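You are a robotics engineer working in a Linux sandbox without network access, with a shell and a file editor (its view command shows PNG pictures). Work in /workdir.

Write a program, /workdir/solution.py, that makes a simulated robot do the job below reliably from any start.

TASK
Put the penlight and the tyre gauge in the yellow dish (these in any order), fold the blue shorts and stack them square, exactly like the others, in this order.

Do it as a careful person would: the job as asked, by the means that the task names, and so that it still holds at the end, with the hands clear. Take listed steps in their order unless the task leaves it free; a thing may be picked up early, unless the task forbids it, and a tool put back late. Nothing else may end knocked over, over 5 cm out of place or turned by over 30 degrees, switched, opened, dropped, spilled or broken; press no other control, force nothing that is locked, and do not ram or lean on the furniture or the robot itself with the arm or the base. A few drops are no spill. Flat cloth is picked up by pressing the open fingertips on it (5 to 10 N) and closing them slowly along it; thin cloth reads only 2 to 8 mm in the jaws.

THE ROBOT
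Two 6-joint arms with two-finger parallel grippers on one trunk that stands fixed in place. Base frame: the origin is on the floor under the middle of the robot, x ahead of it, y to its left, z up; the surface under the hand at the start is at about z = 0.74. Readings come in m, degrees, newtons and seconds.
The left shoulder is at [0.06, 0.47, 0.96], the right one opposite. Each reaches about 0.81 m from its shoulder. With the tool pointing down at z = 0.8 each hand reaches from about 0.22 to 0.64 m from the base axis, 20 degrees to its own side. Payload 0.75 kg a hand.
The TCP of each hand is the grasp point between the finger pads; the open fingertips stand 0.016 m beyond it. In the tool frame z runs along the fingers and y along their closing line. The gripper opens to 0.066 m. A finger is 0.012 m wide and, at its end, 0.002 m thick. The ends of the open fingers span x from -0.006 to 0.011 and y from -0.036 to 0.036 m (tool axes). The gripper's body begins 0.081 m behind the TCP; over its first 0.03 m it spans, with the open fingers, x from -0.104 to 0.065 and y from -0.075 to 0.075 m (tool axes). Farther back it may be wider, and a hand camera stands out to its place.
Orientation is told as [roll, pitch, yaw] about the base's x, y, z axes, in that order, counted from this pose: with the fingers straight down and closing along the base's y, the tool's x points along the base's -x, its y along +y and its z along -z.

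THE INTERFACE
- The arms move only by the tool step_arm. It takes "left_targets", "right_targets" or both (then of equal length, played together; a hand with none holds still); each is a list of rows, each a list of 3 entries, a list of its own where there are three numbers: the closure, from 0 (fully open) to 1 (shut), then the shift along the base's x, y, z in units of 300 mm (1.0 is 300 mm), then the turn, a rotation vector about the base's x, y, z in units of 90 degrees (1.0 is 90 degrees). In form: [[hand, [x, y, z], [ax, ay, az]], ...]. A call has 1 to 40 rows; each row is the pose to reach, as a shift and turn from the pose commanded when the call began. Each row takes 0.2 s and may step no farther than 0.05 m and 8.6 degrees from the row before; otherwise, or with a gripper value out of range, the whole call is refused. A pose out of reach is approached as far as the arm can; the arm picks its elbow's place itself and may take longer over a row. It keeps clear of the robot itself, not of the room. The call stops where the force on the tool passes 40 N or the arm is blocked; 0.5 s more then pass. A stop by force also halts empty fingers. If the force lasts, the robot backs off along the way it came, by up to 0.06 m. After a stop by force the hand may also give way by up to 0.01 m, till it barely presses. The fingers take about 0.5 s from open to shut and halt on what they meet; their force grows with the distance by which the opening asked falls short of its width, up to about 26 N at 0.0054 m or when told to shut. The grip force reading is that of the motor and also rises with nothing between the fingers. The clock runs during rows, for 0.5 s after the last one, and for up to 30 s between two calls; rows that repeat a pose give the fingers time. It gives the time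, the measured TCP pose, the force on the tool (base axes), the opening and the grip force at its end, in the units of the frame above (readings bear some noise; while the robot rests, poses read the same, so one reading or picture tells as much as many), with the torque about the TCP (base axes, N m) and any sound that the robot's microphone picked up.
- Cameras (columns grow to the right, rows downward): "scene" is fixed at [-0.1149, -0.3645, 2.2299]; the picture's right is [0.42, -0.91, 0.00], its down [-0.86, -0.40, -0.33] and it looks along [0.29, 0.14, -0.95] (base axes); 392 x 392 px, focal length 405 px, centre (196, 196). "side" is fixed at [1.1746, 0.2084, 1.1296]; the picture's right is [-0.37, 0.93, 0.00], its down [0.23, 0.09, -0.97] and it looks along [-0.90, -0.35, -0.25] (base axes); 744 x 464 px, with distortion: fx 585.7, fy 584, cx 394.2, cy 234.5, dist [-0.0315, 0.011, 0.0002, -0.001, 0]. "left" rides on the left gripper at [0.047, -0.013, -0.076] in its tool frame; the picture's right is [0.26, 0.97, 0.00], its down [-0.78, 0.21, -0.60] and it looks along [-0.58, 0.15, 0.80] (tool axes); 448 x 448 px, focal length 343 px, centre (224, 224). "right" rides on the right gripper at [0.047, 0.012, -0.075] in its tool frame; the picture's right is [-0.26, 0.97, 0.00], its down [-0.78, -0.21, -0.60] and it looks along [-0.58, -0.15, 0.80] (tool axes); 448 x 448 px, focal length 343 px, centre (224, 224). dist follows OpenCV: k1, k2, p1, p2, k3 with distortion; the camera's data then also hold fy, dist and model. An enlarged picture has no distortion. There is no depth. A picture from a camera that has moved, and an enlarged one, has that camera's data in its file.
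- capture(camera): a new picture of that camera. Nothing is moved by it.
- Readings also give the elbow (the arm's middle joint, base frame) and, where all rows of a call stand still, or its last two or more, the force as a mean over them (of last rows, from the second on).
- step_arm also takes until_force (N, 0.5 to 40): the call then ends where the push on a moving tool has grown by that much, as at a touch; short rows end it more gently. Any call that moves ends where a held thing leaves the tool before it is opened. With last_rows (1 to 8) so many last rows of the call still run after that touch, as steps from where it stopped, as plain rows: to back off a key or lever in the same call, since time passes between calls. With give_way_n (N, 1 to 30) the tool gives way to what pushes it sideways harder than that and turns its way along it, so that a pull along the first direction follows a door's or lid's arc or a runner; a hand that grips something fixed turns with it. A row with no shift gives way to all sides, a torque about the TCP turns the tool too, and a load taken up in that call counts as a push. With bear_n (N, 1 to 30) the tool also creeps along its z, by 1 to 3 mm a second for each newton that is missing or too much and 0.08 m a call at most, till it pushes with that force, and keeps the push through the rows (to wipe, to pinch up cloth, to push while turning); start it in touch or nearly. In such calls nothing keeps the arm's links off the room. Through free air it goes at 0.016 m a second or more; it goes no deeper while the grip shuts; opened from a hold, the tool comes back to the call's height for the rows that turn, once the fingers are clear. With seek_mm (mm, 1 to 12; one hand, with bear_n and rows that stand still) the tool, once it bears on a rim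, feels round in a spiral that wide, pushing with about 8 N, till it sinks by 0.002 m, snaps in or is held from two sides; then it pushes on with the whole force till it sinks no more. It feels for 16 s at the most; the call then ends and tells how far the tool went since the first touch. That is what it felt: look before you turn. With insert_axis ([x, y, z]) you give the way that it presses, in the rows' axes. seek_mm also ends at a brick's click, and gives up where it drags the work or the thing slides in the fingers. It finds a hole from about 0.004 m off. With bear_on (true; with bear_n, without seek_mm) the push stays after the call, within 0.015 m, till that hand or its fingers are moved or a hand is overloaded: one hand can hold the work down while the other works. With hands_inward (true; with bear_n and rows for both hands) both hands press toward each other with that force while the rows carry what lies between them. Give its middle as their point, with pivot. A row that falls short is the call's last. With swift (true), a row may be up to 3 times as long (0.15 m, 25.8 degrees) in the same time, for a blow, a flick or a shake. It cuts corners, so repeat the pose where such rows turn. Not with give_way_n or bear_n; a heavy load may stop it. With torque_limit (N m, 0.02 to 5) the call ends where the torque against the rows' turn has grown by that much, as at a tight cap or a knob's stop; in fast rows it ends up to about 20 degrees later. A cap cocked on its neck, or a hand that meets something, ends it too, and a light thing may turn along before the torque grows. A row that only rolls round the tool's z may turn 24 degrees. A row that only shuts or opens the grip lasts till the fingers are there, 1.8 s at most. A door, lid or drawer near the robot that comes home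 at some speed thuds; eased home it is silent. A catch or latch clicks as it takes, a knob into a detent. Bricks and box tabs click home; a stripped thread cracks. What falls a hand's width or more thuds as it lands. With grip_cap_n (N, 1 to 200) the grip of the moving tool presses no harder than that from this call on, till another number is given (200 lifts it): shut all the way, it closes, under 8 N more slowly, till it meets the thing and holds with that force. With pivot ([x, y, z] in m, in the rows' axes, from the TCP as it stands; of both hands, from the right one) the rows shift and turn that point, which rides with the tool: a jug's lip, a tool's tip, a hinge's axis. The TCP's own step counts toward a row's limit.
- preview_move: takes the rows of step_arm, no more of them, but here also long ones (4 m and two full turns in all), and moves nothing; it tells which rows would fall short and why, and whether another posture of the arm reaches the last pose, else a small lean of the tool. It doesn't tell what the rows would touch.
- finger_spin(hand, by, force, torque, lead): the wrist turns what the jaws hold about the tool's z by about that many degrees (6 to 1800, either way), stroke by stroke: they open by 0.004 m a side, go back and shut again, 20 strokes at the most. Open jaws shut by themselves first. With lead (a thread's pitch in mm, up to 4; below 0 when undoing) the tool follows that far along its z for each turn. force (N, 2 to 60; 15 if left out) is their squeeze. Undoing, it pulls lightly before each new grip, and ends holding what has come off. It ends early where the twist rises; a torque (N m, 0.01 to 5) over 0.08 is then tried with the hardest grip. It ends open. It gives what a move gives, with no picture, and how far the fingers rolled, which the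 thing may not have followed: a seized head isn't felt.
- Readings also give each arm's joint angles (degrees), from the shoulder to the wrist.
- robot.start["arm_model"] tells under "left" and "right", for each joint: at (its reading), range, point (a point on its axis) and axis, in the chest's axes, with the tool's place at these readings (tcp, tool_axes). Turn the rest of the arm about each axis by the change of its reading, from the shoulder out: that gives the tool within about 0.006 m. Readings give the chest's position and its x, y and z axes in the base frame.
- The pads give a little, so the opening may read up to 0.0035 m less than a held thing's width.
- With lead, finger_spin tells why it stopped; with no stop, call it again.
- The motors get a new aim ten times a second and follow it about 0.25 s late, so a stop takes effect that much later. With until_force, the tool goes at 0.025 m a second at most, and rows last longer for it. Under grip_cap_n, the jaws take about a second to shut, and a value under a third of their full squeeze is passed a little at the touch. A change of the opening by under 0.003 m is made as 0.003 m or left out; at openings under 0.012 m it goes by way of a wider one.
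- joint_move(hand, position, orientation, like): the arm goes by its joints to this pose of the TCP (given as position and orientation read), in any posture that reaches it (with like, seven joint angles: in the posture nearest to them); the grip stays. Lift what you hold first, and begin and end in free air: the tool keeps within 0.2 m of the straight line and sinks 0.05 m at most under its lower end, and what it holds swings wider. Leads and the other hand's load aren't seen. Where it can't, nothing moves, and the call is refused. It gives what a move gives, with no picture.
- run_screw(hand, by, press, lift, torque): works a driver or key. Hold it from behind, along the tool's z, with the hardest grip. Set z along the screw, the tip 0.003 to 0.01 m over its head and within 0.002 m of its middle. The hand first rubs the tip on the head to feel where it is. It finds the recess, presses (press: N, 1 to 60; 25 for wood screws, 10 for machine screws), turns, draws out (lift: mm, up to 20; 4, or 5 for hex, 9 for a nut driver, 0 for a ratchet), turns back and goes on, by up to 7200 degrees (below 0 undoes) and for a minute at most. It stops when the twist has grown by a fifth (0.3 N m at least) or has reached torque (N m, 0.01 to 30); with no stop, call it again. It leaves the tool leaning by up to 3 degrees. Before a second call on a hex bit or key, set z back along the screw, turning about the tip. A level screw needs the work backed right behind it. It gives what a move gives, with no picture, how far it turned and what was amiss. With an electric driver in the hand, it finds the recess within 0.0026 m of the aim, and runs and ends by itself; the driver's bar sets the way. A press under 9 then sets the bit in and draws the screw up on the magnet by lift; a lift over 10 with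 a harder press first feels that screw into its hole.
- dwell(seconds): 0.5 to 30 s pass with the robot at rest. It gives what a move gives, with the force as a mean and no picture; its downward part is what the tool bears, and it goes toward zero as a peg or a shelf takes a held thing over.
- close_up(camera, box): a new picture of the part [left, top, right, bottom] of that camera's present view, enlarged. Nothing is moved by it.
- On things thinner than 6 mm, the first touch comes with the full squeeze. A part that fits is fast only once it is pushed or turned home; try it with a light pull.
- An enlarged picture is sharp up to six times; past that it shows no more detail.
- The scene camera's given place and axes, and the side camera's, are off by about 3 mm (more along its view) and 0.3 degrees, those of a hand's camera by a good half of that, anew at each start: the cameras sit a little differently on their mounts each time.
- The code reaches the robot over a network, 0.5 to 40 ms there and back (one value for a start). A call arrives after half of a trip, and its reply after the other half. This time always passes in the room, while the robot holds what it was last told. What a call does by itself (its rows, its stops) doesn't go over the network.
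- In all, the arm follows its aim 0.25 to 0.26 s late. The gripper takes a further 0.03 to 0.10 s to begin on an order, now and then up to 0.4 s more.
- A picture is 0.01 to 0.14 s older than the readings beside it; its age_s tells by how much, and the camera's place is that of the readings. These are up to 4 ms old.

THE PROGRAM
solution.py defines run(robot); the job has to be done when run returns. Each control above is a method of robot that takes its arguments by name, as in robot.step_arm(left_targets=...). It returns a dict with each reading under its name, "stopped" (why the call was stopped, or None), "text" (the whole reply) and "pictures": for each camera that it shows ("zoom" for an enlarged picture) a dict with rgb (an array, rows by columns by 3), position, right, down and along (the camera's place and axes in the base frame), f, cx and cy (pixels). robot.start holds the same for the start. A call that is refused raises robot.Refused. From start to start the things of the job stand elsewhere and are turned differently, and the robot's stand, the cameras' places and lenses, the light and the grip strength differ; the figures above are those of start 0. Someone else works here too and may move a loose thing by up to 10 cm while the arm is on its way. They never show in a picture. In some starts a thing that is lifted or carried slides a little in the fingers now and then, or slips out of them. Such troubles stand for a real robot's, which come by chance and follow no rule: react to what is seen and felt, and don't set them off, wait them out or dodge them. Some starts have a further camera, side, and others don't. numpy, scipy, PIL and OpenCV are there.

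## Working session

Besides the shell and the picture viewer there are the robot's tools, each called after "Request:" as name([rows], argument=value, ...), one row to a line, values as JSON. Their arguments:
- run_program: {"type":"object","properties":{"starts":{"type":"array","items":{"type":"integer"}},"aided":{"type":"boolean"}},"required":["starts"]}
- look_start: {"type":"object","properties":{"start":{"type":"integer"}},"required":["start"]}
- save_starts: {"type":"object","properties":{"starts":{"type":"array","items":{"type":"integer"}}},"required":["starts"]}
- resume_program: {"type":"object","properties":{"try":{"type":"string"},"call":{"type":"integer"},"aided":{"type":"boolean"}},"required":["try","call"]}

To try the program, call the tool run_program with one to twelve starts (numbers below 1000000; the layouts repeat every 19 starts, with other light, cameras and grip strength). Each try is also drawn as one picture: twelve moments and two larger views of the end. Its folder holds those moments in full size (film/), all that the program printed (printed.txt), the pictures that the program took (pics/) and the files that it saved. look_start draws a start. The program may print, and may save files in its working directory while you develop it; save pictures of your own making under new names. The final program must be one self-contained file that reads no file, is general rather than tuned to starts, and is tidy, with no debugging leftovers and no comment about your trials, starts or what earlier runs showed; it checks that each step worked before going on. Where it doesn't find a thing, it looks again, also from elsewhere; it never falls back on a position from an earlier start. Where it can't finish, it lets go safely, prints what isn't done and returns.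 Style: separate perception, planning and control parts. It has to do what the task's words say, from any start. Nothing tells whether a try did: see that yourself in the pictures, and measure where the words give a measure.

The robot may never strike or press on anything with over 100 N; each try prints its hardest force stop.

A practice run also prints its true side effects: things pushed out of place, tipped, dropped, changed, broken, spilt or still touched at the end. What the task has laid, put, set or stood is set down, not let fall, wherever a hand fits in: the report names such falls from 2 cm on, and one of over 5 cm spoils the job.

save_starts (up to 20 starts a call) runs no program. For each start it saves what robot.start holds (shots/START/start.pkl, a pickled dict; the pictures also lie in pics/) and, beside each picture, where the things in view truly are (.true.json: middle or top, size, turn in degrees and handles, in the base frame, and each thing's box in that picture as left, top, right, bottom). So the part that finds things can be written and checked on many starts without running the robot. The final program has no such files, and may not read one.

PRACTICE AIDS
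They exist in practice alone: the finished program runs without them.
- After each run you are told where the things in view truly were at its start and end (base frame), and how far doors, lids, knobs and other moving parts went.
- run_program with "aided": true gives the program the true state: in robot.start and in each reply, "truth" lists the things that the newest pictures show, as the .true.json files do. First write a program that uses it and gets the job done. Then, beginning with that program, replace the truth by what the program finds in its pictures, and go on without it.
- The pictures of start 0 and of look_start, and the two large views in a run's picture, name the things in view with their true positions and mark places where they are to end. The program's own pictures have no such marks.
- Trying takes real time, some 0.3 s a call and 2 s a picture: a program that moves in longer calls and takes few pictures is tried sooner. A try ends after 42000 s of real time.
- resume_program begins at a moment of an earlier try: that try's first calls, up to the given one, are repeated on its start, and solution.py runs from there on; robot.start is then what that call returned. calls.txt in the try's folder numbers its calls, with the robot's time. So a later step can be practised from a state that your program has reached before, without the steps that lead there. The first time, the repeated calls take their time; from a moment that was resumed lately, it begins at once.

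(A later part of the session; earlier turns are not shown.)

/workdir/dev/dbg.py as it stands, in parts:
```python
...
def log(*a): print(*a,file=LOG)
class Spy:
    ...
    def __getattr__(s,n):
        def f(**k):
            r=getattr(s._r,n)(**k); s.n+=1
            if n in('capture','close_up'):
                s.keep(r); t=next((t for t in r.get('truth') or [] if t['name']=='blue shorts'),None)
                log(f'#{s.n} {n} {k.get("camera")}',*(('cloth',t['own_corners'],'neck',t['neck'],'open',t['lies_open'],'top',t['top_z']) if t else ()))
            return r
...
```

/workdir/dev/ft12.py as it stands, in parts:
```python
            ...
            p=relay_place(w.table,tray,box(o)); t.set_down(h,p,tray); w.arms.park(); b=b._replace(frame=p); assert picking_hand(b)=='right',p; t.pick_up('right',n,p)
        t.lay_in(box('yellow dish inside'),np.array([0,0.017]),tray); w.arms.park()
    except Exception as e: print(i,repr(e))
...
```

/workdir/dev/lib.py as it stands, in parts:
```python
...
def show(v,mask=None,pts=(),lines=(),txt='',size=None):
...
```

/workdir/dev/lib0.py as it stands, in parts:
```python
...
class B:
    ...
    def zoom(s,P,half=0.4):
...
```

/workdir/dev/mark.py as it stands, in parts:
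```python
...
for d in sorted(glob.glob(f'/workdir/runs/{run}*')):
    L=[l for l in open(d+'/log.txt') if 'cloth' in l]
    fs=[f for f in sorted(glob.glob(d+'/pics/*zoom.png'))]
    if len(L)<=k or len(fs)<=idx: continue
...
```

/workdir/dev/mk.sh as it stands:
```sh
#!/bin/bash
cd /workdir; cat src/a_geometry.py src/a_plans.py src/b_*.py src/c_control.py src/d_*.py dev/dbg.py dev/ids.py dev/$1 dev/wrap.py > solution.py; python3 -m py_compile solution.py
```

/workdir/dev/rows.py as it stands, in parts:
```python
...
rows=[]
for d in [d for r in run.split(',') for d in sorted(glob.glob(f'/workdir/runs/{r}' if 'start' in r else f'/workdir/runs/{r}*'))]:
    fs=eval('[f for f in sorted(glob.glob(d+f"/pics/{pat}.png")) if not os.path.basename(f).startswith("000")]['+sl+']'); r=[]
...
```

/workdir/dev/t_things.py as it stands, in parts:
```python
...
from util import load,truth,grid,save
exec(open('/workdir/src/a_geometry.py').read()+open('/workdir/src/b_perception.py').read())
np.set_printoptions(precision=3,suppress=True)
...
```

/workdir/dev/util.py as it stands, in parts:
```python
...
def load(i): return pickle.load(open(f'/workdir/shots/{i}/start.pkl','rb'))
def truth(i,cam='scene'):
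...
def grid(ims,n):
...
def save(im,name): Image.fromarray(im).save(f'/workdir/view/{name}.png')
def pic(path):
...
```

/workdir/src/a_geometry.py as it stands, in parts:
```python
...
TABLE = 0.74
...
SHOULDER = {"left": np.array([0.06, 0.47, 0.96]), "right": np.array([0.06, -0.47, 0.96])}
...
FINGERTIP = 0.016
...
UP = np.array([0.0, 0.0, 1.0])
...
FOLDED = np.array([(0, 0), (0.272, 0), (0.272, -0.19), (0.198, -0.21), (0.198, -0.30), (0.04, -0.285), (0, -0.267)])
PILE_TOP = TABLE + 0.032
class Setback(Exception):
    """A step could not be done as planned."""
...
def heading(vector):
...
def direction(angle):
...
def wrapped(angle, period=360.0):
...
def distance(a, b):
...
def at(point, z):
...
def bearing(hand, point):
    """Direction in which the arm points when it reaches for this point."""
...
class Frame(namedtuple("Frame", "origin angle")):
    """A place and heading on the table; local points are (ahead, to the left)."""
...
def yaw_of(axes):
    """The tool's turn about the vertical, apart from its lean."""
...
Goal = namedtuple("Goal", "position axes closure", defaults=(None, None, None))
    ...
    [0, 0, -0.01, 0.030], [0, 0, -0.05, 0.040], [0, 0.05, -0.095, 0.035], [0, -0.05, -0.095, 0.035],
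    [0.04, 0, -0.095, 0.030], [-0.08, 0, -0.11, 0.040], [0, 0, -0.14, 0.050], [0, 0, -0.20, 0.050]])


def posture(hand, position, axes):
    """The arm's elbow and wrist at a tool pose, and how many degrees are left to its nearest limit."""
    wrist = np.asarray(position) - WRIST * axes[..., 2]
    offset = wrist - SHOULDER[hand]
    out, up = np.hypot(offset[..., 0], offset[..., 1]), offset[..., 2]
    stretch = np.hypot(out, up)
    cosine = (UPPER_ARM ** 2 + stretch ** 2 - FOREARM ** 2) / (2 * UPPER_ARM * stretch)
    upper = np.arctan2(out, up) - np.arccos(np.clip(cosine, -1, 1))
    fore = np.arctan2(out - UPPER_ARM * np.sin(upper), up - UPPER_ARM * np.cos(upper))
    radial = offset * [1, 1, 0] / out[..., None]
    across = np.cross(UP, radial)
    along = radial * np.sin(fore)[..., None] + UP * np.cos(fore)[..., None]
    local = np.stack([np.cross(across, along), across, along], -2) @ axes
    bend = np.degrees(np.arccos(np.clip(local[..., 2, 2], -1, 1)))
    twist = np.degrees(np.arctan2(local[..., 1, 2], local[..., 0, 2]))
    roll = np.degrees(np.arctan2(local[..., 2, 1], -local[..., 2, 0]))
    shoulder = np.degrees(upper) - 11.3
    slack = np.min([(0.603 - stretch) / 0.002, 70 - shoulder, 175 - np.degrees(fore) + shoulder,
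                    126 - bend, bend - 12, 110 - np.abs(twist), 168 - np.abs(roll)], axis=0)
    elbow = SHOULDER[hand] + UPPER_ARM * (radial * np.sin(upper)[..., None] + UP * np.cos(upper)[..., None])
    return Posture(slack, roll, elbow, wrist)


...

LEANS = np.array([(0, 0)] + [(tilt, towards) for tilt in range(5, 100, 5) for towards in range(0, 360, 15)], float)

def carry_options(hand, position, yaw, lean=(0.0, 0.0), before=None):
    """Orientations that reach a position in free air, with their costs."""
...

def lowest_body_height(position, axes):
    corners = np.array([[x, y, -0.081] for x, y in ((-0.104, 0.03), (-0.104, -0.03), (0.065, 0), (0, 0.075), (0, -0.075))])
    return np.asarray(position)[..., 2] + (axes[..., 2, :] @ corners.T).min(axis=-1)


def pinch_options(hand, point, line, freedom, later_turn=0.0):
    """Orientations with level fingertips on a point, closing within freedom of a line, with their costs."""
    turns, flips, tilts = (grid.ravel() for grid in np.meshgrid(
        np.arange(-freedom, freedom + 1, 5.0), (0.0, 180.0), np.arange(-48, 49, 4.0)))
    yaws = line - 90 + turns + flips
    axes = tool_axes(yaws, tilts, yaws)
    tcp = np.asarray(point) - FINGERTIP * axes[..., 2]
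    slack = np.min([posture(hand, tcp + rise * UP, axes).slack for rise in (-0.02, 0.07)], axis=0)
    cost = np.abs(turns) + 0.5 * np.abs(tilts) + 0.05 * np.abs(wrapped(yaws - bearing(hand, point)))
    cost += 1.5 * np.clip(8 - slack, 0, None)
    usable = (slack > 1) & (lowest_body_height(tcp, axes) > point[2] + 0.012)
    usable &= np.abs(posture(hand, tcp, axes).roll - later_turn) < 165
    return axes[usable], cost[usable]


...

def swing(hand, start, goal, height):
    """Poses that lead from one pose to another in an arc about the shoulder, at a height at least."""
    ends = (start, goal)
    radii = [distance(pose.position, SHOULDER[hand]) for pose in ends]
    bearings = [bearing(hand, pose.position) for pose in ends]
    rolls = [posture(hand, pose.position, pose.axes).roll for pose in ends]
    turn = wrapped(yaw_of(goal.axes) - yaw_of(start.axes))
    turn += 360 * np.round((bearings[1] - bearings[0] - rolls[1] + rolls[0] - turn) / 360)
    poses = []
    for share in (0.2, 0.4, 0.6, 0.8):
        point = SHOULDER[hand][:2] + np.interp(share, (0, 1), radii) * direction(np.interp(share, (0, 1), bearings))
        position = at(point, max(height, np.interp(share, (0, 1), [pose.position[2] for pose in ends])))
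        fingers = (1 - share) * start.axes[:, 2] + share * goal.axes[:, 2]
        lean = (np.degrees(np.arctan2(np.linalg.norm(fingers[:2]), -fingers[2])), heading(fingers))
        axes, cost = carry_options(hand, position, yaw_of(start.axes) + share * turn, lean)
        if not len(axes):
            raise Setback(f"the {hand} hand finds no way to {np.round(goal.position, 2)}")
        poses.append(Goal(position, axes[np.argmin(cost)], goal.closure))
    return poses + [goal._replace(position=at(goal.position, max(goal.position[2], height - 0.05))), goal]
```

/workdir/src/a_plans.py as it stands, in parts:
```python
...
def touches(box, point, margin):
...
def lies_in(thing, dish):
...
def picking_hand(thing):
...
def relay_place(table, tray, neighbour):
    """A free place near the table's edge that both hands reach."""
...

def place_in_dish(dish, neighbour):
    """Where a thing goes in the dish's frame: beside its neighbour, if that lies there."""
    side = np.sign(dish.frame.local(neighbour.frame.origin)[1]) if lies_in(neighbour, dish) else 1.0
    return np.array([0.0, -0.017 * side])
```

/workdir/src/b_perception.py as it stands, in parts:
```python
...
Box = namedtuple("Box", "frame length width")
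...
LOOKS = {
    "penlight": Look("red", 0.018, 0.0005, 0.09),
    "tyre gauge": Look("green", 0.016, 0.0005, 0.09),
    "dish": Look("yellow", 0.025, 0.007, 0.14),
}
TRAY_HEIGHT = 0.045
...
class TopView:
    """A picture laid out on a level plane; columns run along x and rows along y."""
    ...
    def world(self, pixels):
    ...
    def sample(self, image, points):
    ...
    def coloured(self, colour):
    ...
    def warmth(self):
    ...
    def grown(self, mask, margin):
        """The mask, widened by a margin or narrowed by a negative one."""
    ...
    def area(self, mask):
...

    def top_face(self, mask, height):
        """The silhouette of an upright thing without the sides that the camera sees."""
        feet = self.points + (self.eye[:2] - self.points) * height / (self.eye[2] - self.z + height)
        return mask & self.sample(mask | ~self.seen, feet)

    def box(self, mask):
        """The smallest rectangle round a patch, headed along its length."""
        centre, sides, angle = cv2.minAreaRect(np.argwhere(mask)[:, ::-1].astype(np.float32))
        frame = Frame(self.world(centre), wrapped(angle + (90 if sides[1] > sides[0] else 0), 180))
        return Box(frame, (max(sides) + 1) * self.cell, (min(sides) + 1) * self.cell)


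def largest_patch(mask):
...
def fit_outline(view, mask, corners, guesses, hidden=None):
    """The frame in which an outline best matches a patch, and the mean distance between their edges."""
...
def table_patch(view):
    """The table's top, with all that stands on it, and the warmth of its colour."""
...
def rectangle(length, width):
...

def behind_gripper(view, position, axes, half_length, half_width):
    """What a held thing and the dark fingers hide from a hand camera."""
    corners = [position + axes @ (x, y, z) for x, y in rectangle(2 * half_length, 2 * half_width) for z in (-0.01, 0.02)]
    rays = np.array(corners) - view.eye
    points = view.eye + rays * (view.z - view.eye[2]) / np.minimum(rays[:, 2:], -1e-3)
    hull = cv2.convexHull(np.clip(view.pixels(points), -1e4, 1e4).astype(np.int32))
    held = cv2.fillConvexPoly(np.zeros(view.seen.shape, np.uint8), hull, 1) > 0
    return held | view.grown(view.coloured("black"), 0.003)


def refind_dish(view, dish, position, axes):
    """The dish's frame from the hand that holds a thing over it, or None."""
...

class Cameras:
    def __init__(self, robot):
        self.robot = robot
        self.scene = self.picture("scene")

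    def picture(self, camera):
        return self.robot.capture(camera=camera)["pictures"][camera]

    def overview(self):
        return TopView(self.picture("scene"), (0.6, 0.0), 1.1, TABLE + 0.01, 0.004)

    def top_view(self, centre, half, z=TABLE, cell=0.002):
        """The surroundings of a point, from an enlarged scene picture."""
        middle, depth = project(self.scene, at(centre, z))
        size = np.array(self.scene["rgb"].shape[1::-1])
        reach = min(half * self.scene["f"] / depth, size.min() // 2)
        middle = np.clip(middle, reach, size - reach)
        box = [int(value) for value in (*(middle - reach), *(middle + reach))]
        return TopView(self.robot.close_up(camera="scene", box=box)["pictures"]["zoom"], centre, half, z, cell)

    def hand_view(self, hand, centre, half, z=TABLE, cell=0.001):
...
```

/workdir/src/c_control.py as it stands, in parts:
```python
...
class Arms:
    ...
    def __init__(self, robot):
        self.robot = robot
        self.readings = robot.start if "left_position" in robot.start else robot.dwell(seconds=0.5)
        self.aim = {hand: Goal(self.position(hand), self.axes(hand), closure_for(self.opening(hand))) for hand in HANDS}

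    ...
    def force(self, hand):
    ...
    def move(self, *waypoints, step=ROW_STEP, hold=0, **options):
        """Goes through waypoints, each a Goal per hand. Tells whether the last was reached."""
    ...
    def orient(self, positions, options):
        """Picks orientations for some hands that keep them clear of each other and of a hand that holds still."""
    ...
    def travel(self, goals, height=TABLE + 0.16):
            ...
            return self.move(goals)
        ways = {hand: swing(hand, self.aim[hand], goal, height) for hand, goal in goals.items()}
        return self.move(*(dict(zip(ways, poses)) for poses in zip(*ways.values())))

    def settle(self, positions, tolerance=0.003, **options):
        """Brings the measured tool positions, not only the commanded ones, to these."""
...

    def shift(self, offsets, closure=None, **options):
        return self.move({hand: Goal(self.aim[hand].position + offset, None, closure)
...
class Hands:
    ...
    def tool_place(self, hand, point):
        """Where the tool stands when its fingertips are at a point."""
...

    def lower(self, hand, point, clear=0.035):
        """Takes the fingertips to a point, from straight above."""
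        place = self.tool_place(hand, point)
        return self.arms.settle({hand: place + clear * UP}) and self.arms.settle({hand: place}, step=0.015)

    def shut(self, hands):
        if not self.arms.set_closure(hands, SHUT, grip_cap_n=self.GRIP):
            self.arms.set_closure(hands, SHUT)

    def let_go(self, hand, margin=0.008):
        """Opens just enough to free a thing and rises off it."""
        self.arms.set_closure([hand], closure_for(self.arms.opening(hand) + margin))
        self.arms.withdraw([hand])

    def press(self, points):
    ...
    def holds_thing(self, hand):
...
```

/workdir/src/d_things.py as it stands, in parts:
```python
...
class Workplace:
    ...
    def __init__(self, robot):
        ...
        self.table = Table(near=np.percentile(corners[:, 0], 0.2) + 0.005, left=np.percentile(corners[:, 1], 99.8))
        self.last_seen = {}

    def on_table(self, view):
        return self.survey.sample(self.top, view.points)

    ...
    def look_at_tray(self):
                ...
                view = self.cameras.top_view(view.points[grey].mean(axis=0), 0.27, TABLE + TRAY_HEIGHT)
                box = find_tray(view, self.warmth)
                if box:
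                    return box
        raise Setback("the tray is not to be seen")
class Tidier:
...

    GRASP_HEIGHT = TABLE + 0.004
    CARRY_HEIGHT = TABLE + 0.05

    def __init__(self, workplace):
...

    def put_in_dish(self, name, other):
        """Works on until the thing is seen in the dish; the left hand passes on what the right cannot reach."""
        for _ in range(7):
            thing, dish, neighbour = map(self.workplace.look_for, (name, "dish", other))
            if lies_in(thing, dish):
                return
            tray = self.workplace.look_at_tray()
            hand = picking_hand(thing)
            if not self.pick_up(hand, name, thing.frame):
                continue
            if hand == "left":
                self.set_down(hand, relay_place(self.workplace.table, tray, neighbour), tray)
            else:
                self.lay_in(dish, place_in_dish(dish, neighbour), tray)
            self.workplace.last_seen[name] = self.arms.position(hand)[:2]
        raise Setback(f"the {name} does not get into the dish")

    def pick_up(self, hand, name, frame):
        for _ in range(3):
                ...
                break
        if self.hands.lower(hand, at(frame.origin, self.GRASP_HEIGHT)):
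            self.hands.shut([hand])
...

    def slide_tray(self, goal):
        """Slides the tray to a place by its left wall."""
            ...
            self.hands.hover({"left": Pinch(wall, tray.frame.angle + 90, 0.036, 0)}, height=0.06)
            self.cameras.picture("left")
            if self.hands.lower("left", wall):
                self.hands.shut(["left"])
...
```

```bash
cd /workdir && python3 - <<'EOF'
def sub(path,a,b,cnt=1):
    s=open(path).read(); assert a in s,(path,a[:60]); open(path,'w').write(s.replace(a,b) if cnt==0 else s.replace(a,b,cnt))
def between(path,a,b,new):
    s=open(path).read(); i=s.index(a); j=s.index(b,i) if b else len(s); open(path,'w').write(s[:i]+new+s[j:])
open('dev/ed.py','w').write('''def sub(path,a,b,cnt=1):
    path='/workdir/src/'+path; s=open(path).read(); assert a in s,(path,a[:60]); open(path,'w').write(s.replace(a,b) if cnt==0 else s.replace(a,b,cnt))
def between(path,a,b,new):
    path='/workdir/src/'+path; s=open(path).read(); i=s.index(a); j=s.index(b,i+1) if b else len(s); open(path,'w').write(s[:i]+new+s[j:])
''')
G,P,C,T='src/a_geometry.py','src/b_perception.py','src/c_control.py','src/d_things.py'
between(G,'def lowest_body_height','def pinch_options','''def body_corners(position, axes):
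    """Corners of the gripper's body where it begins, behind the fingers."""
    return np.asarray(position)[..., None, :] + BODY_CORNERS @ np.swapaxes(axes, -1, -2)


def lowest_body_height(position, axes):
    return body_corners(position, axes)[..., 2].min(axis=-1)


''')
sub(G,'''def posture(hand''','''BODY_CORNERS = np.array([(x, y, -0.081) for x, y in ((-0.104, 0.03), (-0.104, -0.03), (0.065, 0), (0, 0.075), (0, -0.075))])
PLATFORM_EDGE = 0.18


def posture(hand''')
sub(G,'''[0, 0, -0.20, 0.050]])


BODY''','''[0, 0, -0.20, 0.050]])
BODY''')
sub(G,'''    cost += 1.5 * np.clip(8 - slack, 0, None)
''','''    cost += 1.5 * np.clip(8 - slack, 0, None)
    cost += 600 * np.clip(PLATFORM_EDGE + 0.01 - body_corners(tcp, axes)[..., 0].min(axis=-1), 0, None)
''')
between(G,'def swing(hand',None,'''def arc(hand, start, end):
    """Points on the way between two others, round the shoulder."""
    radii, bearings = ([measure(point) for point in (start, end)] for measure in (
        lambda point: distance(point, SHOULDER[hand]), lambda point: bearing(hand, point)))
    return [SHOULDER[hand][:2] + np.interp(share, (0, 1), radii) * direction(np.interp(share, (0, 1), bearings))
            for share in SHARES]


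def poses_along(hand, start, goal, points, height):
    """Poses that lead from one pose to another by way of points, at a height at least."""
    ends = (start, goal)
    bearings = [bearing(hand, pose.position) for pose in ends]
    rolls = [posture(hand, pose.position, pose.axes).roll for pose in ends]
    turn = wrapped(yaw_of(goal.axes) - yaw_of(start.axes))
    turn += 360 * np.round((bearings[1] - bearings[0] - rolls[1] + rolls[0] - turn) / 360)
    poses = []
    for share, point in zip(SHARES, points):
        position = at(point, max(height, np.interp(share, (0, 1), [pose.position[2] for pose in ends])))
        fingers = (1 - share) * start.axes[:, 2] + share * goal.axes[:, 2]
        lean = (np.degrees(np.arctan2(np.linalg.norm(fingers[:2]), -fingers[2])), heading(fingers))
        axes, cost = carry_options(hand, position, yaw_of(start.axes) + share * turn, lean)
        if not len(axes):
            raise Setback(f"the {hand} hand finds no way to {np.round(goal.position, 2)}")
        poses.append(Goal(position, axes[np.argmin(cost)], goal.closure))
    return poses + [goal._replace(position=at(goal.position, max(goal.position[2], height - 0.05))), goal]
''')
sub(G,'LEANS = np','SHARES = (0.2, 0.4, 0.6, 0.8)\nLEANS = np')
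sub(C,'''        ways = {hand: swing(hand, self.aim[hand], goal, height) for hand, goal in goals.items()}
''','''        ways = {hand: poses_along(hand, self.aim[hand], goal, arc(hand, self.aim[hand].position, goal.position), height)
                for hand, goal in goals.items()}
''')
between(C,'    def settle(','    def shift(','')
between(C,'    def lower(','    def shut(','''    def lower(self, hand, point, clear=0.035):
        """Takes the fingertips to a point from straight above, or until they touch; tells how far above it they end."""
        arms, place = self.arms, self.tool_place(hand, point)
        for _ in range(3):
            offset = place + clear * UP - arms.position(hand)
            if np.linalg.norm(offset) < 0.003 or not arms.shift({hand: offset}):
                break
        for _ in range(3):
            offset = place - arms.position(hand)
            if offset[2] > -0.002 or arms.force(hand)[2] > 6 or not arms.shift({hand: offset}, step=0.015):
                break
        return arms.position(hand)[2] - place[2]

''')
between(P,'def behind_gripper','class Cameras','''def refind_dish(view, dish):
    """The dish's frame from the hand that holds a thing over it, or None if it has gone."""
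    hidden = view.coloured("black") | view.coloured("red") | ndimage.binary_fill_holes(view.coloured("green"))
    shown = view.seen & ~view.grown(hidden, 0.002)
    yellow = view.coloured("yellow") & shown
    evidence = np.where(yellow, 1.0, -1.0 * shown).astype(np.float32)
    pull = 0.002 * np.linalg.norm(view.points - dish.frame.origin, axis=-1) / view.cell ** 2
    scores = []
    for turn in np.arange(-15, 16, 3.0):
        local = Frame(view.centre, dish.frame.angle + turn).local(view.points)
        inside = (np.abs(local) < (dish.length / 2, dish.width / 2)).all(axis=-1).astype(np.float32)
        score = cv2.filter2D(evidence, -1, inside, borderType=cv2.BORDER_CONSTANT) - pull
        scores.append((score.max(), Frame(view.points.reshape(-1, 2)[np.argmax(score)], dish.frame.angle + turn)))
    score, frame = max(scores, key=lambda entry: entry[0])
    return frame if view.area(yellow) > 0.0012 and score > 0.5 * yellow.sum() - pull.max() / 2 else None


def find_tray(view, table_warmth, on_table, known=None):
    """The rectangle of the tray's rim, or None."""
    grey = view.seen & on_table & (view.warmth() < 0.6 * table_warmth)
    core = largest_patch(view.grown(ndimage.binary_fill_holes(view.grown(grey, 0.004)), -0.03))
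    if not core.any():
        return None
    rim = view.top_face(view.grown(core, 0.026) | ~on_table, TRAY_HEIGHT) & view.grown(core, 0.03)
    box = view.box(rim)
    if known:
        corners = rectangle(known.length, known.width)
        box = known._replace(frame=fit_outline(view, rim, corners, [box.frame], view.grown(~on_table, 0.01))[0])
    return box if 0.15 < box.width < box.length < 0.4 else None


''')
between(P,'    def top_face','    def box(','''    def beneath(self, depth):
        """Where the points at this depth under the plane appear."""
        return self.points + (self.eye[:2] - self.points) * depth / (self.eye[2] - self.z + depth)

    def behind(self, z):
        """What the view's points hide, or show, on the plane at another height."""
        return self.points + (self.points - self.eye[:2]) * (self.z - z) / (self.eye[2] - self.z)

    def top_face(self, mask, height):
        """The silhouette of an upright thing without the sides that the camera sees."""
        return mask & self.sample(mask | ~self.seen, self.beneath(height))

''')
sub(T,'return self.survey.sample(self.top, view.points)','return self.survey.sample(self.top, view.behind(self.survey.z))')
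sub(T,'''                box = find_tray(view, self.warmth)
                if box:
                    return box''','''                box = find_tray(view, self.warmth, self.on_table(view), self.tray)
                if box:
                    self.tray = box
                    return box''')
sub(T,'''        self.last_seen = {}
''','''        self.last_seen = {}
        self.tray = None
''')
sub(T,'''    GRASP_HEIGHT = TABLE + 0.004
    CARRY_HEIGHT = TABLE + 0.05
''','''    CARRY_HEIGHT = TABLE + 0.045
''')
between(T,'    def put_in_dish','    def pick_up','''    def put_in_dish(self, name, other):
        """Works on until the thing is seen in the dish; the left hand passes on what the right cannot reach."""
        for _ in range(8):
            thing, dish, neighbour = map(self.workplace.look_for, (name, "dish", other))
            if lies_in(thing, dish):
                return
            hand = picking_hand(thing)
            if self.pick_up(hand, name, thing.frame):
                relay = relay_place(self.workplace.table, self.workplace.tray, neighbour)
                if hand == "left":
                    self.set_down(hand, relay)
                else:
                    self.lay_in(dish, place_in_dish(dish, neighbour), relay)
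            self.workplace.last_seen[name] = self.arms.position(hand)[:2]
        raise Setback(f"the {name} does not get into the dish")

''')
between(T,'        if self.hands.lower(hand, at(frame.origin, self.GRASP_HEIGHT)):','    def slide_tray','''        if not moved and self.hands.lower(hand, at(frame.origin, TABLE - 0.001)) < 0.012:
            self.hands.shut([hand])
            if self.hands.holds_thing(hand):
                self.arms.shift({hand: 0.05 * UP}, step=0.025)
                if self.hands.holds_thing(hand):
                    return True
        self.hands.let_go(hand)
        return False

    def carry(self, hand, frame):
        """Carries the held thing low over the table to a place, and tells whether it is still held."""
        arms = self.arms
        point = at(frame.origin, self.CARRY_HEIGHT)
        axes = arms.orient({hand: point}, {hand: pinch_options(hand, point, frame.angle + 90, 0)})[hand]
        goal = Goal(point - FINGERTIP * axes[:, 2], axes)
        points = way_past(self.workplace.tray, arms.aim[hand].position, goal.position)
        poses = poses_along(hand, arms.aim[hand], goal, points, goal.position[2] + 0.005)
        if arms.move(*({hand: pose} for pose in poses)) and self.hands.holds_thing(hand):
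            return True
        if self.hands.holds_thing(hand):
            self.hands.lower(hand, at(arms.position(hand), TABLE + 0.004))
        self.hands.let_go(hand)
        return False

    def set_down(self, hand, frame):
        if self.carry(hand, frame):
            self.hands.lower(hand, at(frame.origin, TABLE + 0.003))
            self.hands.let_go(hand, 0.025)

    def lay_in(self, dish, offset, relay):
        """Lays the held thing in the dish, or back on the table if the dish has gone."""
        for _ in range(3):
            if not self.carry("right", Frame(dish.frame.world(offset), dish.frame.angle)):
                return
            view = self.cameras.hand_view("right", dish.frame.origin, 0.15, TABLE + LOOKS["dish"].height, 0.0015)
            frame = refind_dish(view, dish)
            if frame is None:
                break
            if distance(frame.origin, dish.frame.origin) < 0.025 and abs(frame.angle - dish.frame.angle) < 10:
                self.hands.lower("right", at(frame.world(offset), TABLE + 0.009))
                return self.hands.let_go("right")
            dish = dish._replace(frame=frame)
        self.set_down("right", relay)

''')
sub(T,'''            self.cameras.picture("left")
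            if self.hands.lower("left", wall):''','''            if self.hands.lower("left", wall) < 0.01:''')
sub('src/a_plans.py','def place_in_dish','''def way_past(tray, start, end):
    """Points on the straight way between two others, drawn towards the robot where the tray stands in it."""
    points = [(start + share * (end - start))[:2] for share in SHARES]
    for point in points:
        while touches(tray, point, 0.05) and point[0] > 0.25:
            point[0] -= 0.01
    return points


def place_in_dish''')
EOF
cat > dev/t_dish.py <<'EOF'
exec(open('/workdir/dev/lib.py').read())
import time
for d in sorted(glob.glob('/workdir/runs/019*')):
    i=int(d.split('start')[1]); c=np.array(truth(i%19)['yellow dish inside']['top'])
    for f in sorted(glob.glob(d+'/pics/*right.png'))[1:]:
        p=pic(f); o=[]
        if distance(p['position'],c)>0.1: continue
        for off in ((0.007,0.004),(0.04,0.0),(0,0.06),(0,-0.06)):
            dish=Box(Frame(c[:2]+off,-88.),0.152,0.102); t=time.time()
            r=refind_dish(TopView(p,dish.frame.origin,0.15,TABLE+0.025,0.0015),dish); o.append(r and (np.round((r.origin-c[:2])*1000).astype(int).tolist(),int(r.angle)))
        print(i,*o,'%.2f'%(time.time()-t))
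    sc=[f for f in sorted(glob.glob(d+'/pics/*scene.png'))]; s=TopView(pic(sc[2]),(0.6,0),1.1,TABLE+0.01,0.004); top,w=table_patch(s); known=None; o=[]
    for k in (sc[3],sc[-1]):
        z=k.replace(os.path.basename(k),'%03d_zoom.png'%(int(os.path.basename(k)[:3])+1))
        if not os.path.exists(z): continue
        v=TopView(pic(k),(0.6,0),1.1,TABLE+0.01,0.004); g=v.grown(top&v.seen&(v.warmth()<0.6*w),-0.04); g=largest_patch(g&(v.points[...,1]>c[1]+0.53))
        v=TopView(pic(z),v.points[g].mean(0),0.27,TABLE+TRAY_HEIGHT); known=find_tray(v,w,s.sample(top,v.behind(s.z)),known); o.append(known and (known.frame.origin,round(known.frame.angle),round(known.length,3),round(known.width,3)))
    print('   tray',*o)
EOF
python3 dev/t_dish.py
```

```text
19 ([3, 19], -91) ([3, 19], -91) ([3, 19], -91) ([3, 20], -91) 0.06
19 ([3, 16], -91) ([3, 16], -91) ([3, 16], -91) ([3, 17], -91) 0.07
   tray (array([0.548, 0.114]), -2, 0.287, 0.223) (array([0.548, 0.33 ]), -3, 0.287, 0.223)
20 ([3, 6], -85) ([3, 6], -85) ([3, 6], -85) ([3, 5], -85) 0.06
20 ([4, 4], -88) ([4, 3], -88) ([5, 3], -88) ([5, 3], -88) 0.06
   tray (array([0.539, 0.517]), -3, 0.295, 0.225) (array([0.539, 0.517]), -3, 0.295, 0.225)
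21 ([0, -5], -88) ([-1, -5], -88) ([0, -4], -88) ([0, -4], -88) 0.06
21 ([0, -7], -88) ([-1, -6], -88) ([0, -6], -88) ([0, -6], -88) 0.06
   tray (array([0.666, 0.423]), -2, 0.302, 0.23) (array([0.667, 0.423]), -2, 0.302, 0.23)
22 ([3, 2], -88) ([3, 49], -91) ([2, 50], -91) ([2, 3], -88) 0.06
22 ([3, 1], -91) ([3, 1], -88) ([3, 2], -88) ([3, 1], -88) 0.06
   tray (array([0.511, 0.259]), 11, 0.296, 0.227) (array([0.505, 0.263]), 7, 0.296, 0.227)
25 ([-2, 5], -91) ([-2, 6], -91) ([-2, 47], -91) ([-2, 6], -91) 0.06
25 ([-3, 5], -91) ([-4, 4], -91) ([-3, 5], -91) ([-3, 4], -91) 0.06
   tray (array([0.478, 0.276]), 0, 0.3, 0.228) (array([0.469, 0.288]), -8, 0.3, 0.228)
26 ([-2, 8], -91) ([-2, 7], -91) ([-2, 18], -91) ([-2, 7], -91) 0.06
26 ([0, -1], -91) ([-1, 0], -91) ([-2, 0], -88) ([-2, 0], -88) 0.06
   tray (array([0.625, 0.293]), -12, 0.3, 0.227) (array([0.616, 0.293]), -17, 0.3, 0.227)
28 ([0, -8], -91) ([-1, -7], -91) ([0, -8], -94) ([0, -8], -94) 0.06
28 ([0, -8], -91) ([-1, -9], -91) ([0, -6], -94) ([0, -6], -94) 0.06
   tray (array([0.501, 0.484]), -9, 0.307, 0.23) (array([0.502, 0.485]), -9, 0.307, 0.23)
30 ([4, 8], -97) ([4, 7], -97) ([9, 49], -97) ([3, 6], -100) 0.06
   tray (array([0.533, 0.309]), -9, 0.292, 0.228) (array([0.533, 0.309]), -9, 0.292, 0.228)
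32 ([0, 2], -94) ([-1, 1], -94) ([-2, 2], -91) ([-2, 2], -91) 0.06
32 ([-2, 2], -91) ([-2, 3], -91) ([-2, 3], -91) ([-2, 2], -91) 0.06
   tray (array([0.647, 0.479]), -6, 0.298, 0.227) (array([0.647, 0.479]), -6, 0.298, 0.227)
33 ([1, -5], -91) ([1, -6], -91) ([2, -5], -91) ([2, -4], -91) 0.06
33 ([1, -5], -91) ([1, -6], -91) ([0, -6], -94) ([0, -6], -94) 0.06
   tray (array([0.497, 0.206]), 19, 0.294, 0.231) (array([0.482, 0.416]), 16, 0.294, 0.231)
36 ([1, 1], -91) ([1, 1], -91) ([2, 1], -91) ([2, 2], -91) 0.06
36 ([1, 2], -94) ([1, 3], -94) ([2, 1], -91) ([2, 2], -91) 0.06
   tray (array([0.555, 0.23 ]), 2, 0.299, 0.225) (array([0.56 , 0.421]), 6, 0.299, 0.225)
37 ([0, -3], -94) ([-1, -3], -94) ([0, -3], -94) ([0, -6], -94) 0.06
37 ([0, -2], -94) ([-1, -3], -94) ([0, -3], -94) ([0, -3], -94) 0.06
   tray (array([0.469, 0.284]), -6, 0.302, 0.226) (array([0.464, 0.399]), -11, 0.302, 0.226)
```

```bash
cd /workdir && python3 - <<'EOF'
exec(open('dev/ed.py').read())
sub('d_things.py','''                self.hands.lower("right", at(frame.world(offset), TABLE + 0.009))
''','''                across = dish.frame.local(frame.origin) * (0, 1)
                self.hands.lower("right", at(dish.frame.world(offset + across), TABLE + 0.009))
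''')
exec(open('/workdir/dev/lib.py').read())
ims=[]
for i in (19,20,21,22,26,30,33,36):
    d=f'/workdir/runs/019_start{i}'; T=truth(i%19)['blue shorts']; z=sorted(glob.glob(d+'/pics/*zoom.png'))[1]
    v=TopView(pic(z),T['centre'],0.18,0.752,0.001); ims.append(show(v,None,[np.array(c) for c in T['own_corners']],txt=str(i),size=400))
save(grid(ims,4),'a')
EOF
```

```text
(no output)
```

View /workdir/view/a.png

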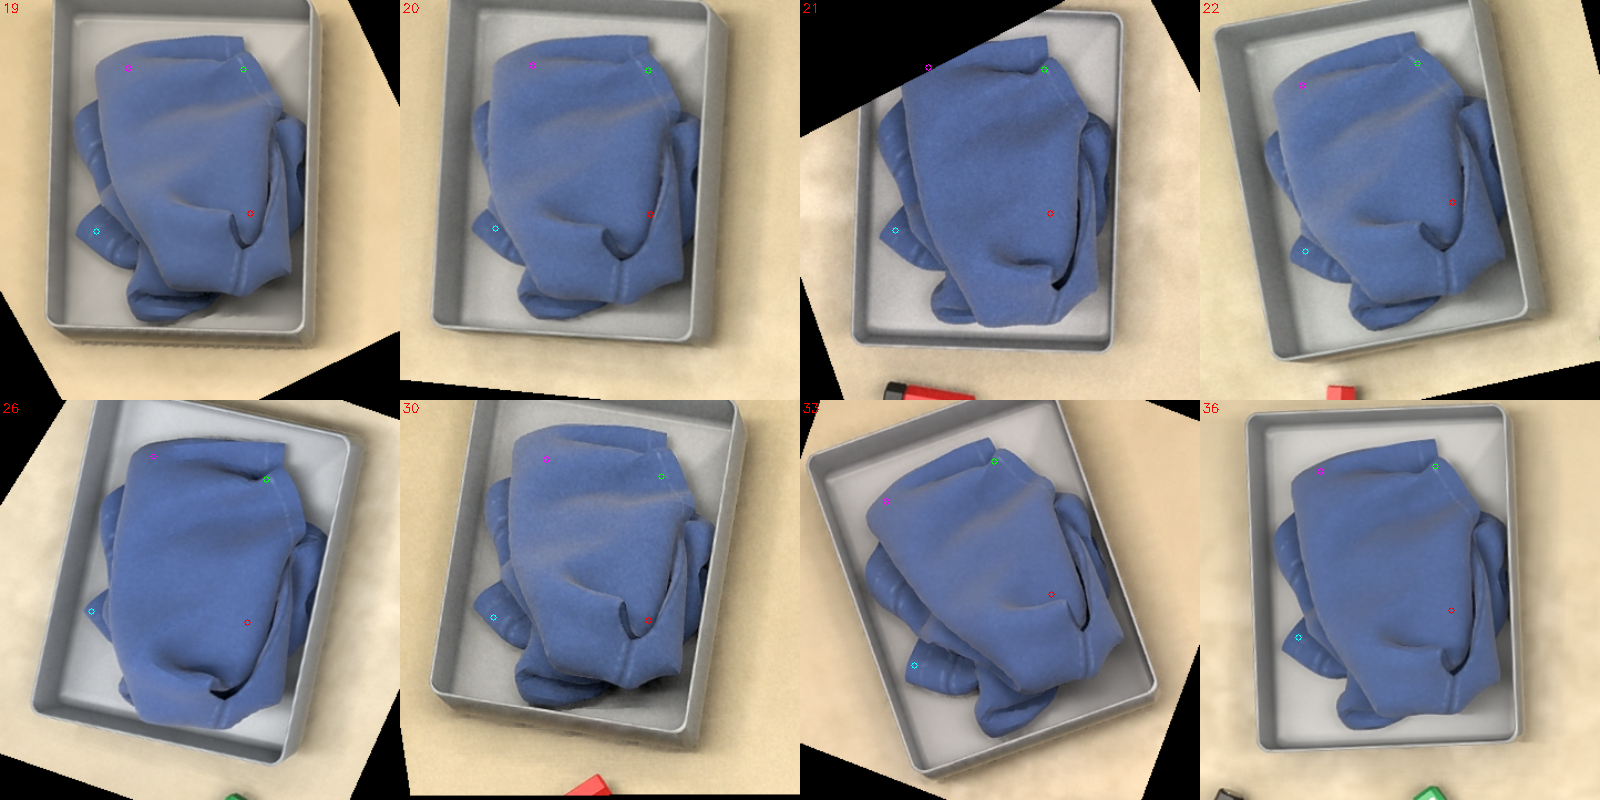

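```bash
cd /workdir && cat > dev/ds_c.py <<'EOF'
exec(open('/workdir/dev/lib.py').read())
def nums(s): return np.array([float(x) for x in re.findall(r'-?\d+\.?\d*',s)])
def samples(runs):
    for d in [d for r in runs for d in sorted(glob.glob(f'/workdir/runs/{r}*'))]:
        L=open(d+'/log.txt').read().split('\n'); zs=sorted(glob.glob(d+'/pics/*zoom.png')); k=-1
        for j,l in enumerate(L):
            if 'close_up' in l:
                k+=1
                if L[j+1].startswith('TRY'):
                    c=nums(l.split('cloth')[1].split('open')[0]).reshape(5,3); hand=c[2]-nums(L[j+1].split('C-hand')[1])[:3]
                    yield os.path.basename(d).replace('start','')+' '+os.path.basename(zs[k])[:3],pic(zs[k]),c,hand
if __name__=='__main__':
    ims=[]
    for n,p,c,h in samples(['010','011']):
        v=TopView(p,h[:2]+(0.06,-0.14),0.24,0.748,0.0012); ims.append(show(v,None,[c[0],c[1],c[2],h],txt=n+' %.3f'%np.linalg.norm(c[2]-h),size=330))
    save(grid(ims,6),'a')
EOF
grep -m2 -B1 TRY runs/010_start1/log.txt | cut -c1-250; python3 dev/ds_c.py
```

```text
   cloth [[0.291, -0.02, 0.741], [0.409, -0.128, 0.747], [0.388, -0.035, 0.772], [0.346, 0.165, 1.002]] neck [0.373, 0.076, 0.861] open 0.26 top 1.017
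TRY 0 15 C-hand [ 0.038 -0.201 -0.246] cover 0.99
--
   cloth [[0.271, -0.072, 0.746], [0.406, -0.126, 0.744], [0.468, 0.113, 0.76], [0.347, 0.165, 1.001]] neck [0.374, 0.192, 0.825] open 0.29 top 1.018
TRY 1 60 C-hand [ 0.116 -0.054 -0.259] cover 0.28
```

View /workdir/view/a.png

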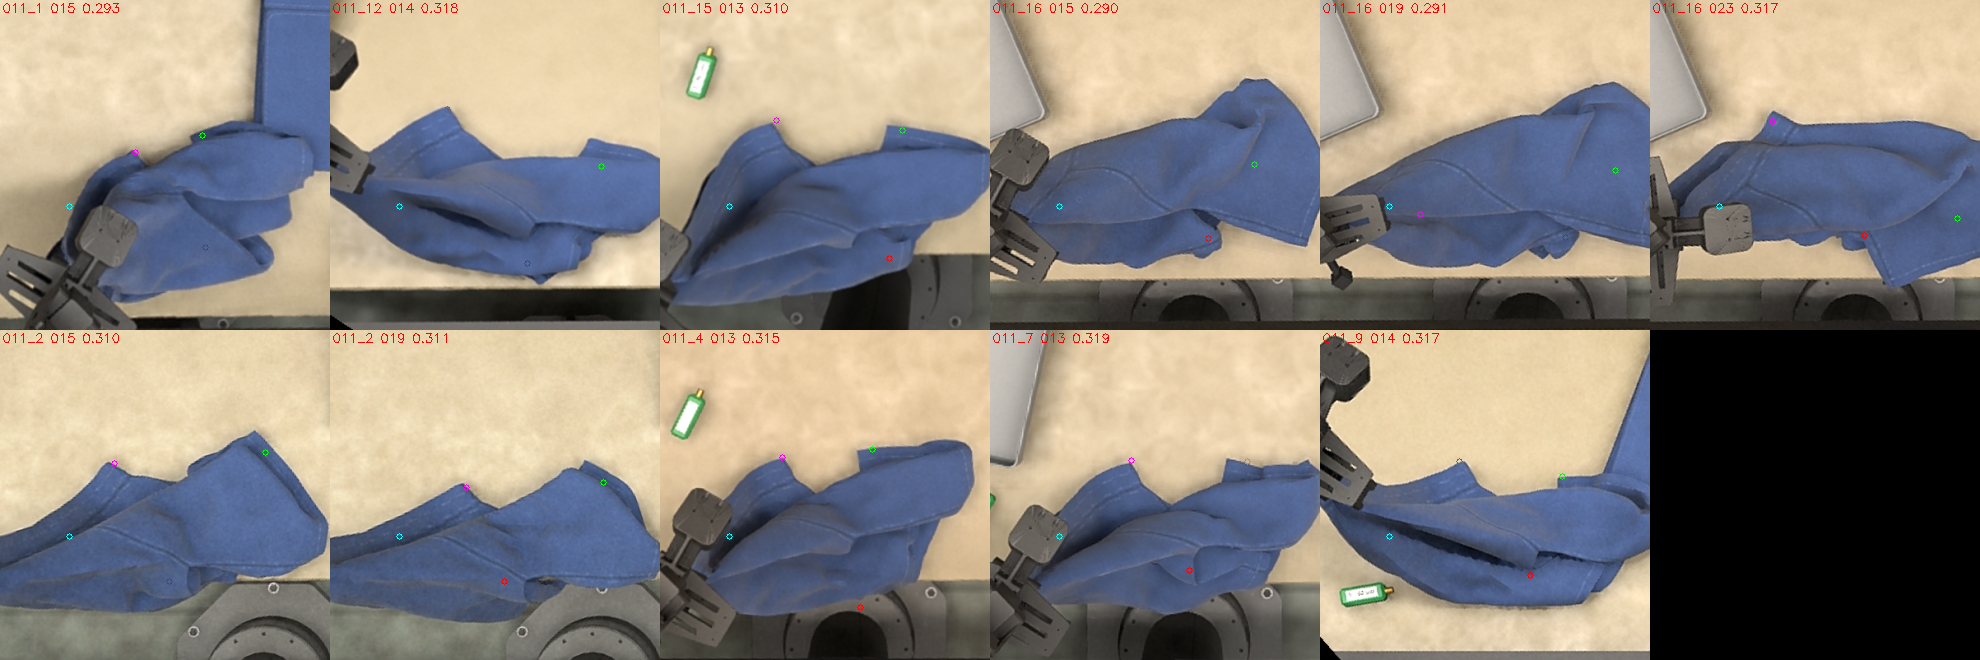

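```bash
cd /workdir && cat > dev/t_tow.py <<'EOF'
exec(open('/workdir/dev/lib.py').read())
PILES={}
for i in range(19):
    p=load(i)['pictures']['scene']; d=truth(i)['yellow dish inside']['top']
    v=TopView(p,[d[0]+0.28,d[1]],0.3,PILE_TOP); m=largest_patch(v.coloured('blue')); c=v.points[m].mean(0)
    f,e=fit_outline(v,m,FOLDED,[Frame(Frame(c,a).world((-0.125,0.135)),a) for a in (-20,0,20)]); PILES[i]=(f,d)
L=0.23; PIN=np.array([0.015,-0.25])
def sim(p,h,pts):
    a=p-L*direction(h); worst=0; far=0
    for q in pts:
        for s in np.linspace(p,q,8)[1:]:
            worst=max(worst,abs(wrapped(heading(q-p)-h))) if distance(p,q)>0.01 else worst
            h=heading(s-a); a=s-L*direction(h); far=max(far,distance(s,SHOULDER['right']))
        p=q
    return h,worst,far
import pickle; pickle.dump({i:(f.origin,f.angle) for i,(f,d) in PILES.items()},open('/workdir/dev/piles.pkl','wb'))
for i,(f,d) in PILES.items():
    o=[]
    for short in (0,0.03,0.06,0.09):
        g=f.world(PIN-(short,0)); best=None
        def res(x):
            p0=x[:2]; yaw=x[2]*100; h,w,far=sim(p0,yaw-130,[x[3:5],x[5:7],g]); F=Frame(Frame(p0,yaw).world(-PIN),yaw)
            lp=F.world((0.015,-0.015)); pk=f.local(F.world(FOLDED))
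            return [wrapped(h+130-f.angle)/2,max(0,w-75)/2,max(0,far-0.715)*500,max(0,distance(lp,SHOULDER['left'])-0.70)*500,max(0,-0.02-pk[:,1].min())*200,max(0,abs(yaw-15)-30)/2]
        r=min((optimize.least_squares(res,[min(f.origin[0],0.6),f.origin[1]+0.05,y,g[0]+0.12,g[1]+0.25,g[0]+0.15,g[1]+0.05],max_nfev=40) for y in (0.1,0.4)),key=lambda r:r.cost)
        o.append('%.1f'%np.sqrt(2*r.cost))
    print(i,f.origin,round(f.angle),'dish',d[:2],'gap %.2f'%(f.world(PIN)[0]-d[0]-0.065),o)
EOF
python3 dev/t_tow.py
```

```text
0 [ 0.528 -0.478] -4 dish [0.32, -0.67] gap 0.14 ['0.0', '0.0', '0.0', '0.0']
1 [ 0.415 -0.099] -3 dish [0.27, -0.32] gap 0.08 ['0.0', '0.0', '0.0', '0.0']
2 [ 0.543 -0.228] 0 dish [0.42, -0.37] gap 0.07 ['0.0', '0.0', '0.0', '0.0']
3 [ 0.402 -0.41 ] -3 dish [0.27, -0.52] gap 0.07 ['0.0', '0.0', '0.0', '0.0']
4 [ 0.595 -0.28 ] -14 dish [0.37, -0.42] gap 0.12 ['7.5', '5.6', '3.5', '1.4']
5 [ 0.317 -0.223] 24 dish [0.27, -0.42] gap 0.10 ['0.0', '0.0', '0.0', '0.0']
6 [ 0.434 -0.384] 2 dish [0.27, -0.52] gap 0.12 ['0.0', '0.0', '0.0', '0.0']
7 [ 0.458 -0.387] -4 dish [0.37, -0.52] gap 0.02 ['0.0', '0.0', '0.0', '0.0']
8 [ 0.636 -0.205] -15 dish [0.42, -0.37] gap 0.10 ['8.8', '7.1', '6.1', '5.4']
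9 [ 0.413 -0.144] -19 dish [0.27, -0.42] gap 0.01 ['0.0', '0.0', '0.0', '0.1']
10 [ 0.467 -0.385] -1 dish [0.37, -0.52] gap 0.04 ['0.0', '0.0', '0.0', '0.0']
11 [ 0.42  -0.356] -19 dish [0.27, -0.57] gap 0.02 ['0.0', '0.0', '0.0', '0.0']
12 [ 0.445 -0.262] 6 dish [0.32, -0.47] gap 0.10 ['0.0', '0.0', '0.0', '0.0']
13 [ 0.584 -0.11 ] -14 dish [0.42, -0.37] gap 0.05 ['3.8', '3.1', '3.7', '2.9']
14 [ 0.409 -0.374] 4 dish [0.32, -0.57] gap 0.06 ['0.0', '0.0', '0.0', '0.0']
15 [ 0.474 -0.293] 9 dish [0.37, -0.42] gap 0.09 ['0.0', '0.0', '0.0', '0.0']
16 [ 0.398 -0.402] 11 dish [0.32, -0.47] gap 0.08 ['0.0', '0.0', '0.0', '0.0']
17 [ 0.458 -0.309] -8 dish [0.32, -0.57] gap 0.05 ['0.0', '0.0', '0.0', '0.0']
18 [ 0.534 -0.456] -19 dish [0.27, -0.62] gap 0.13 ['2.5', '0.1', '0.0', '0.0']
```

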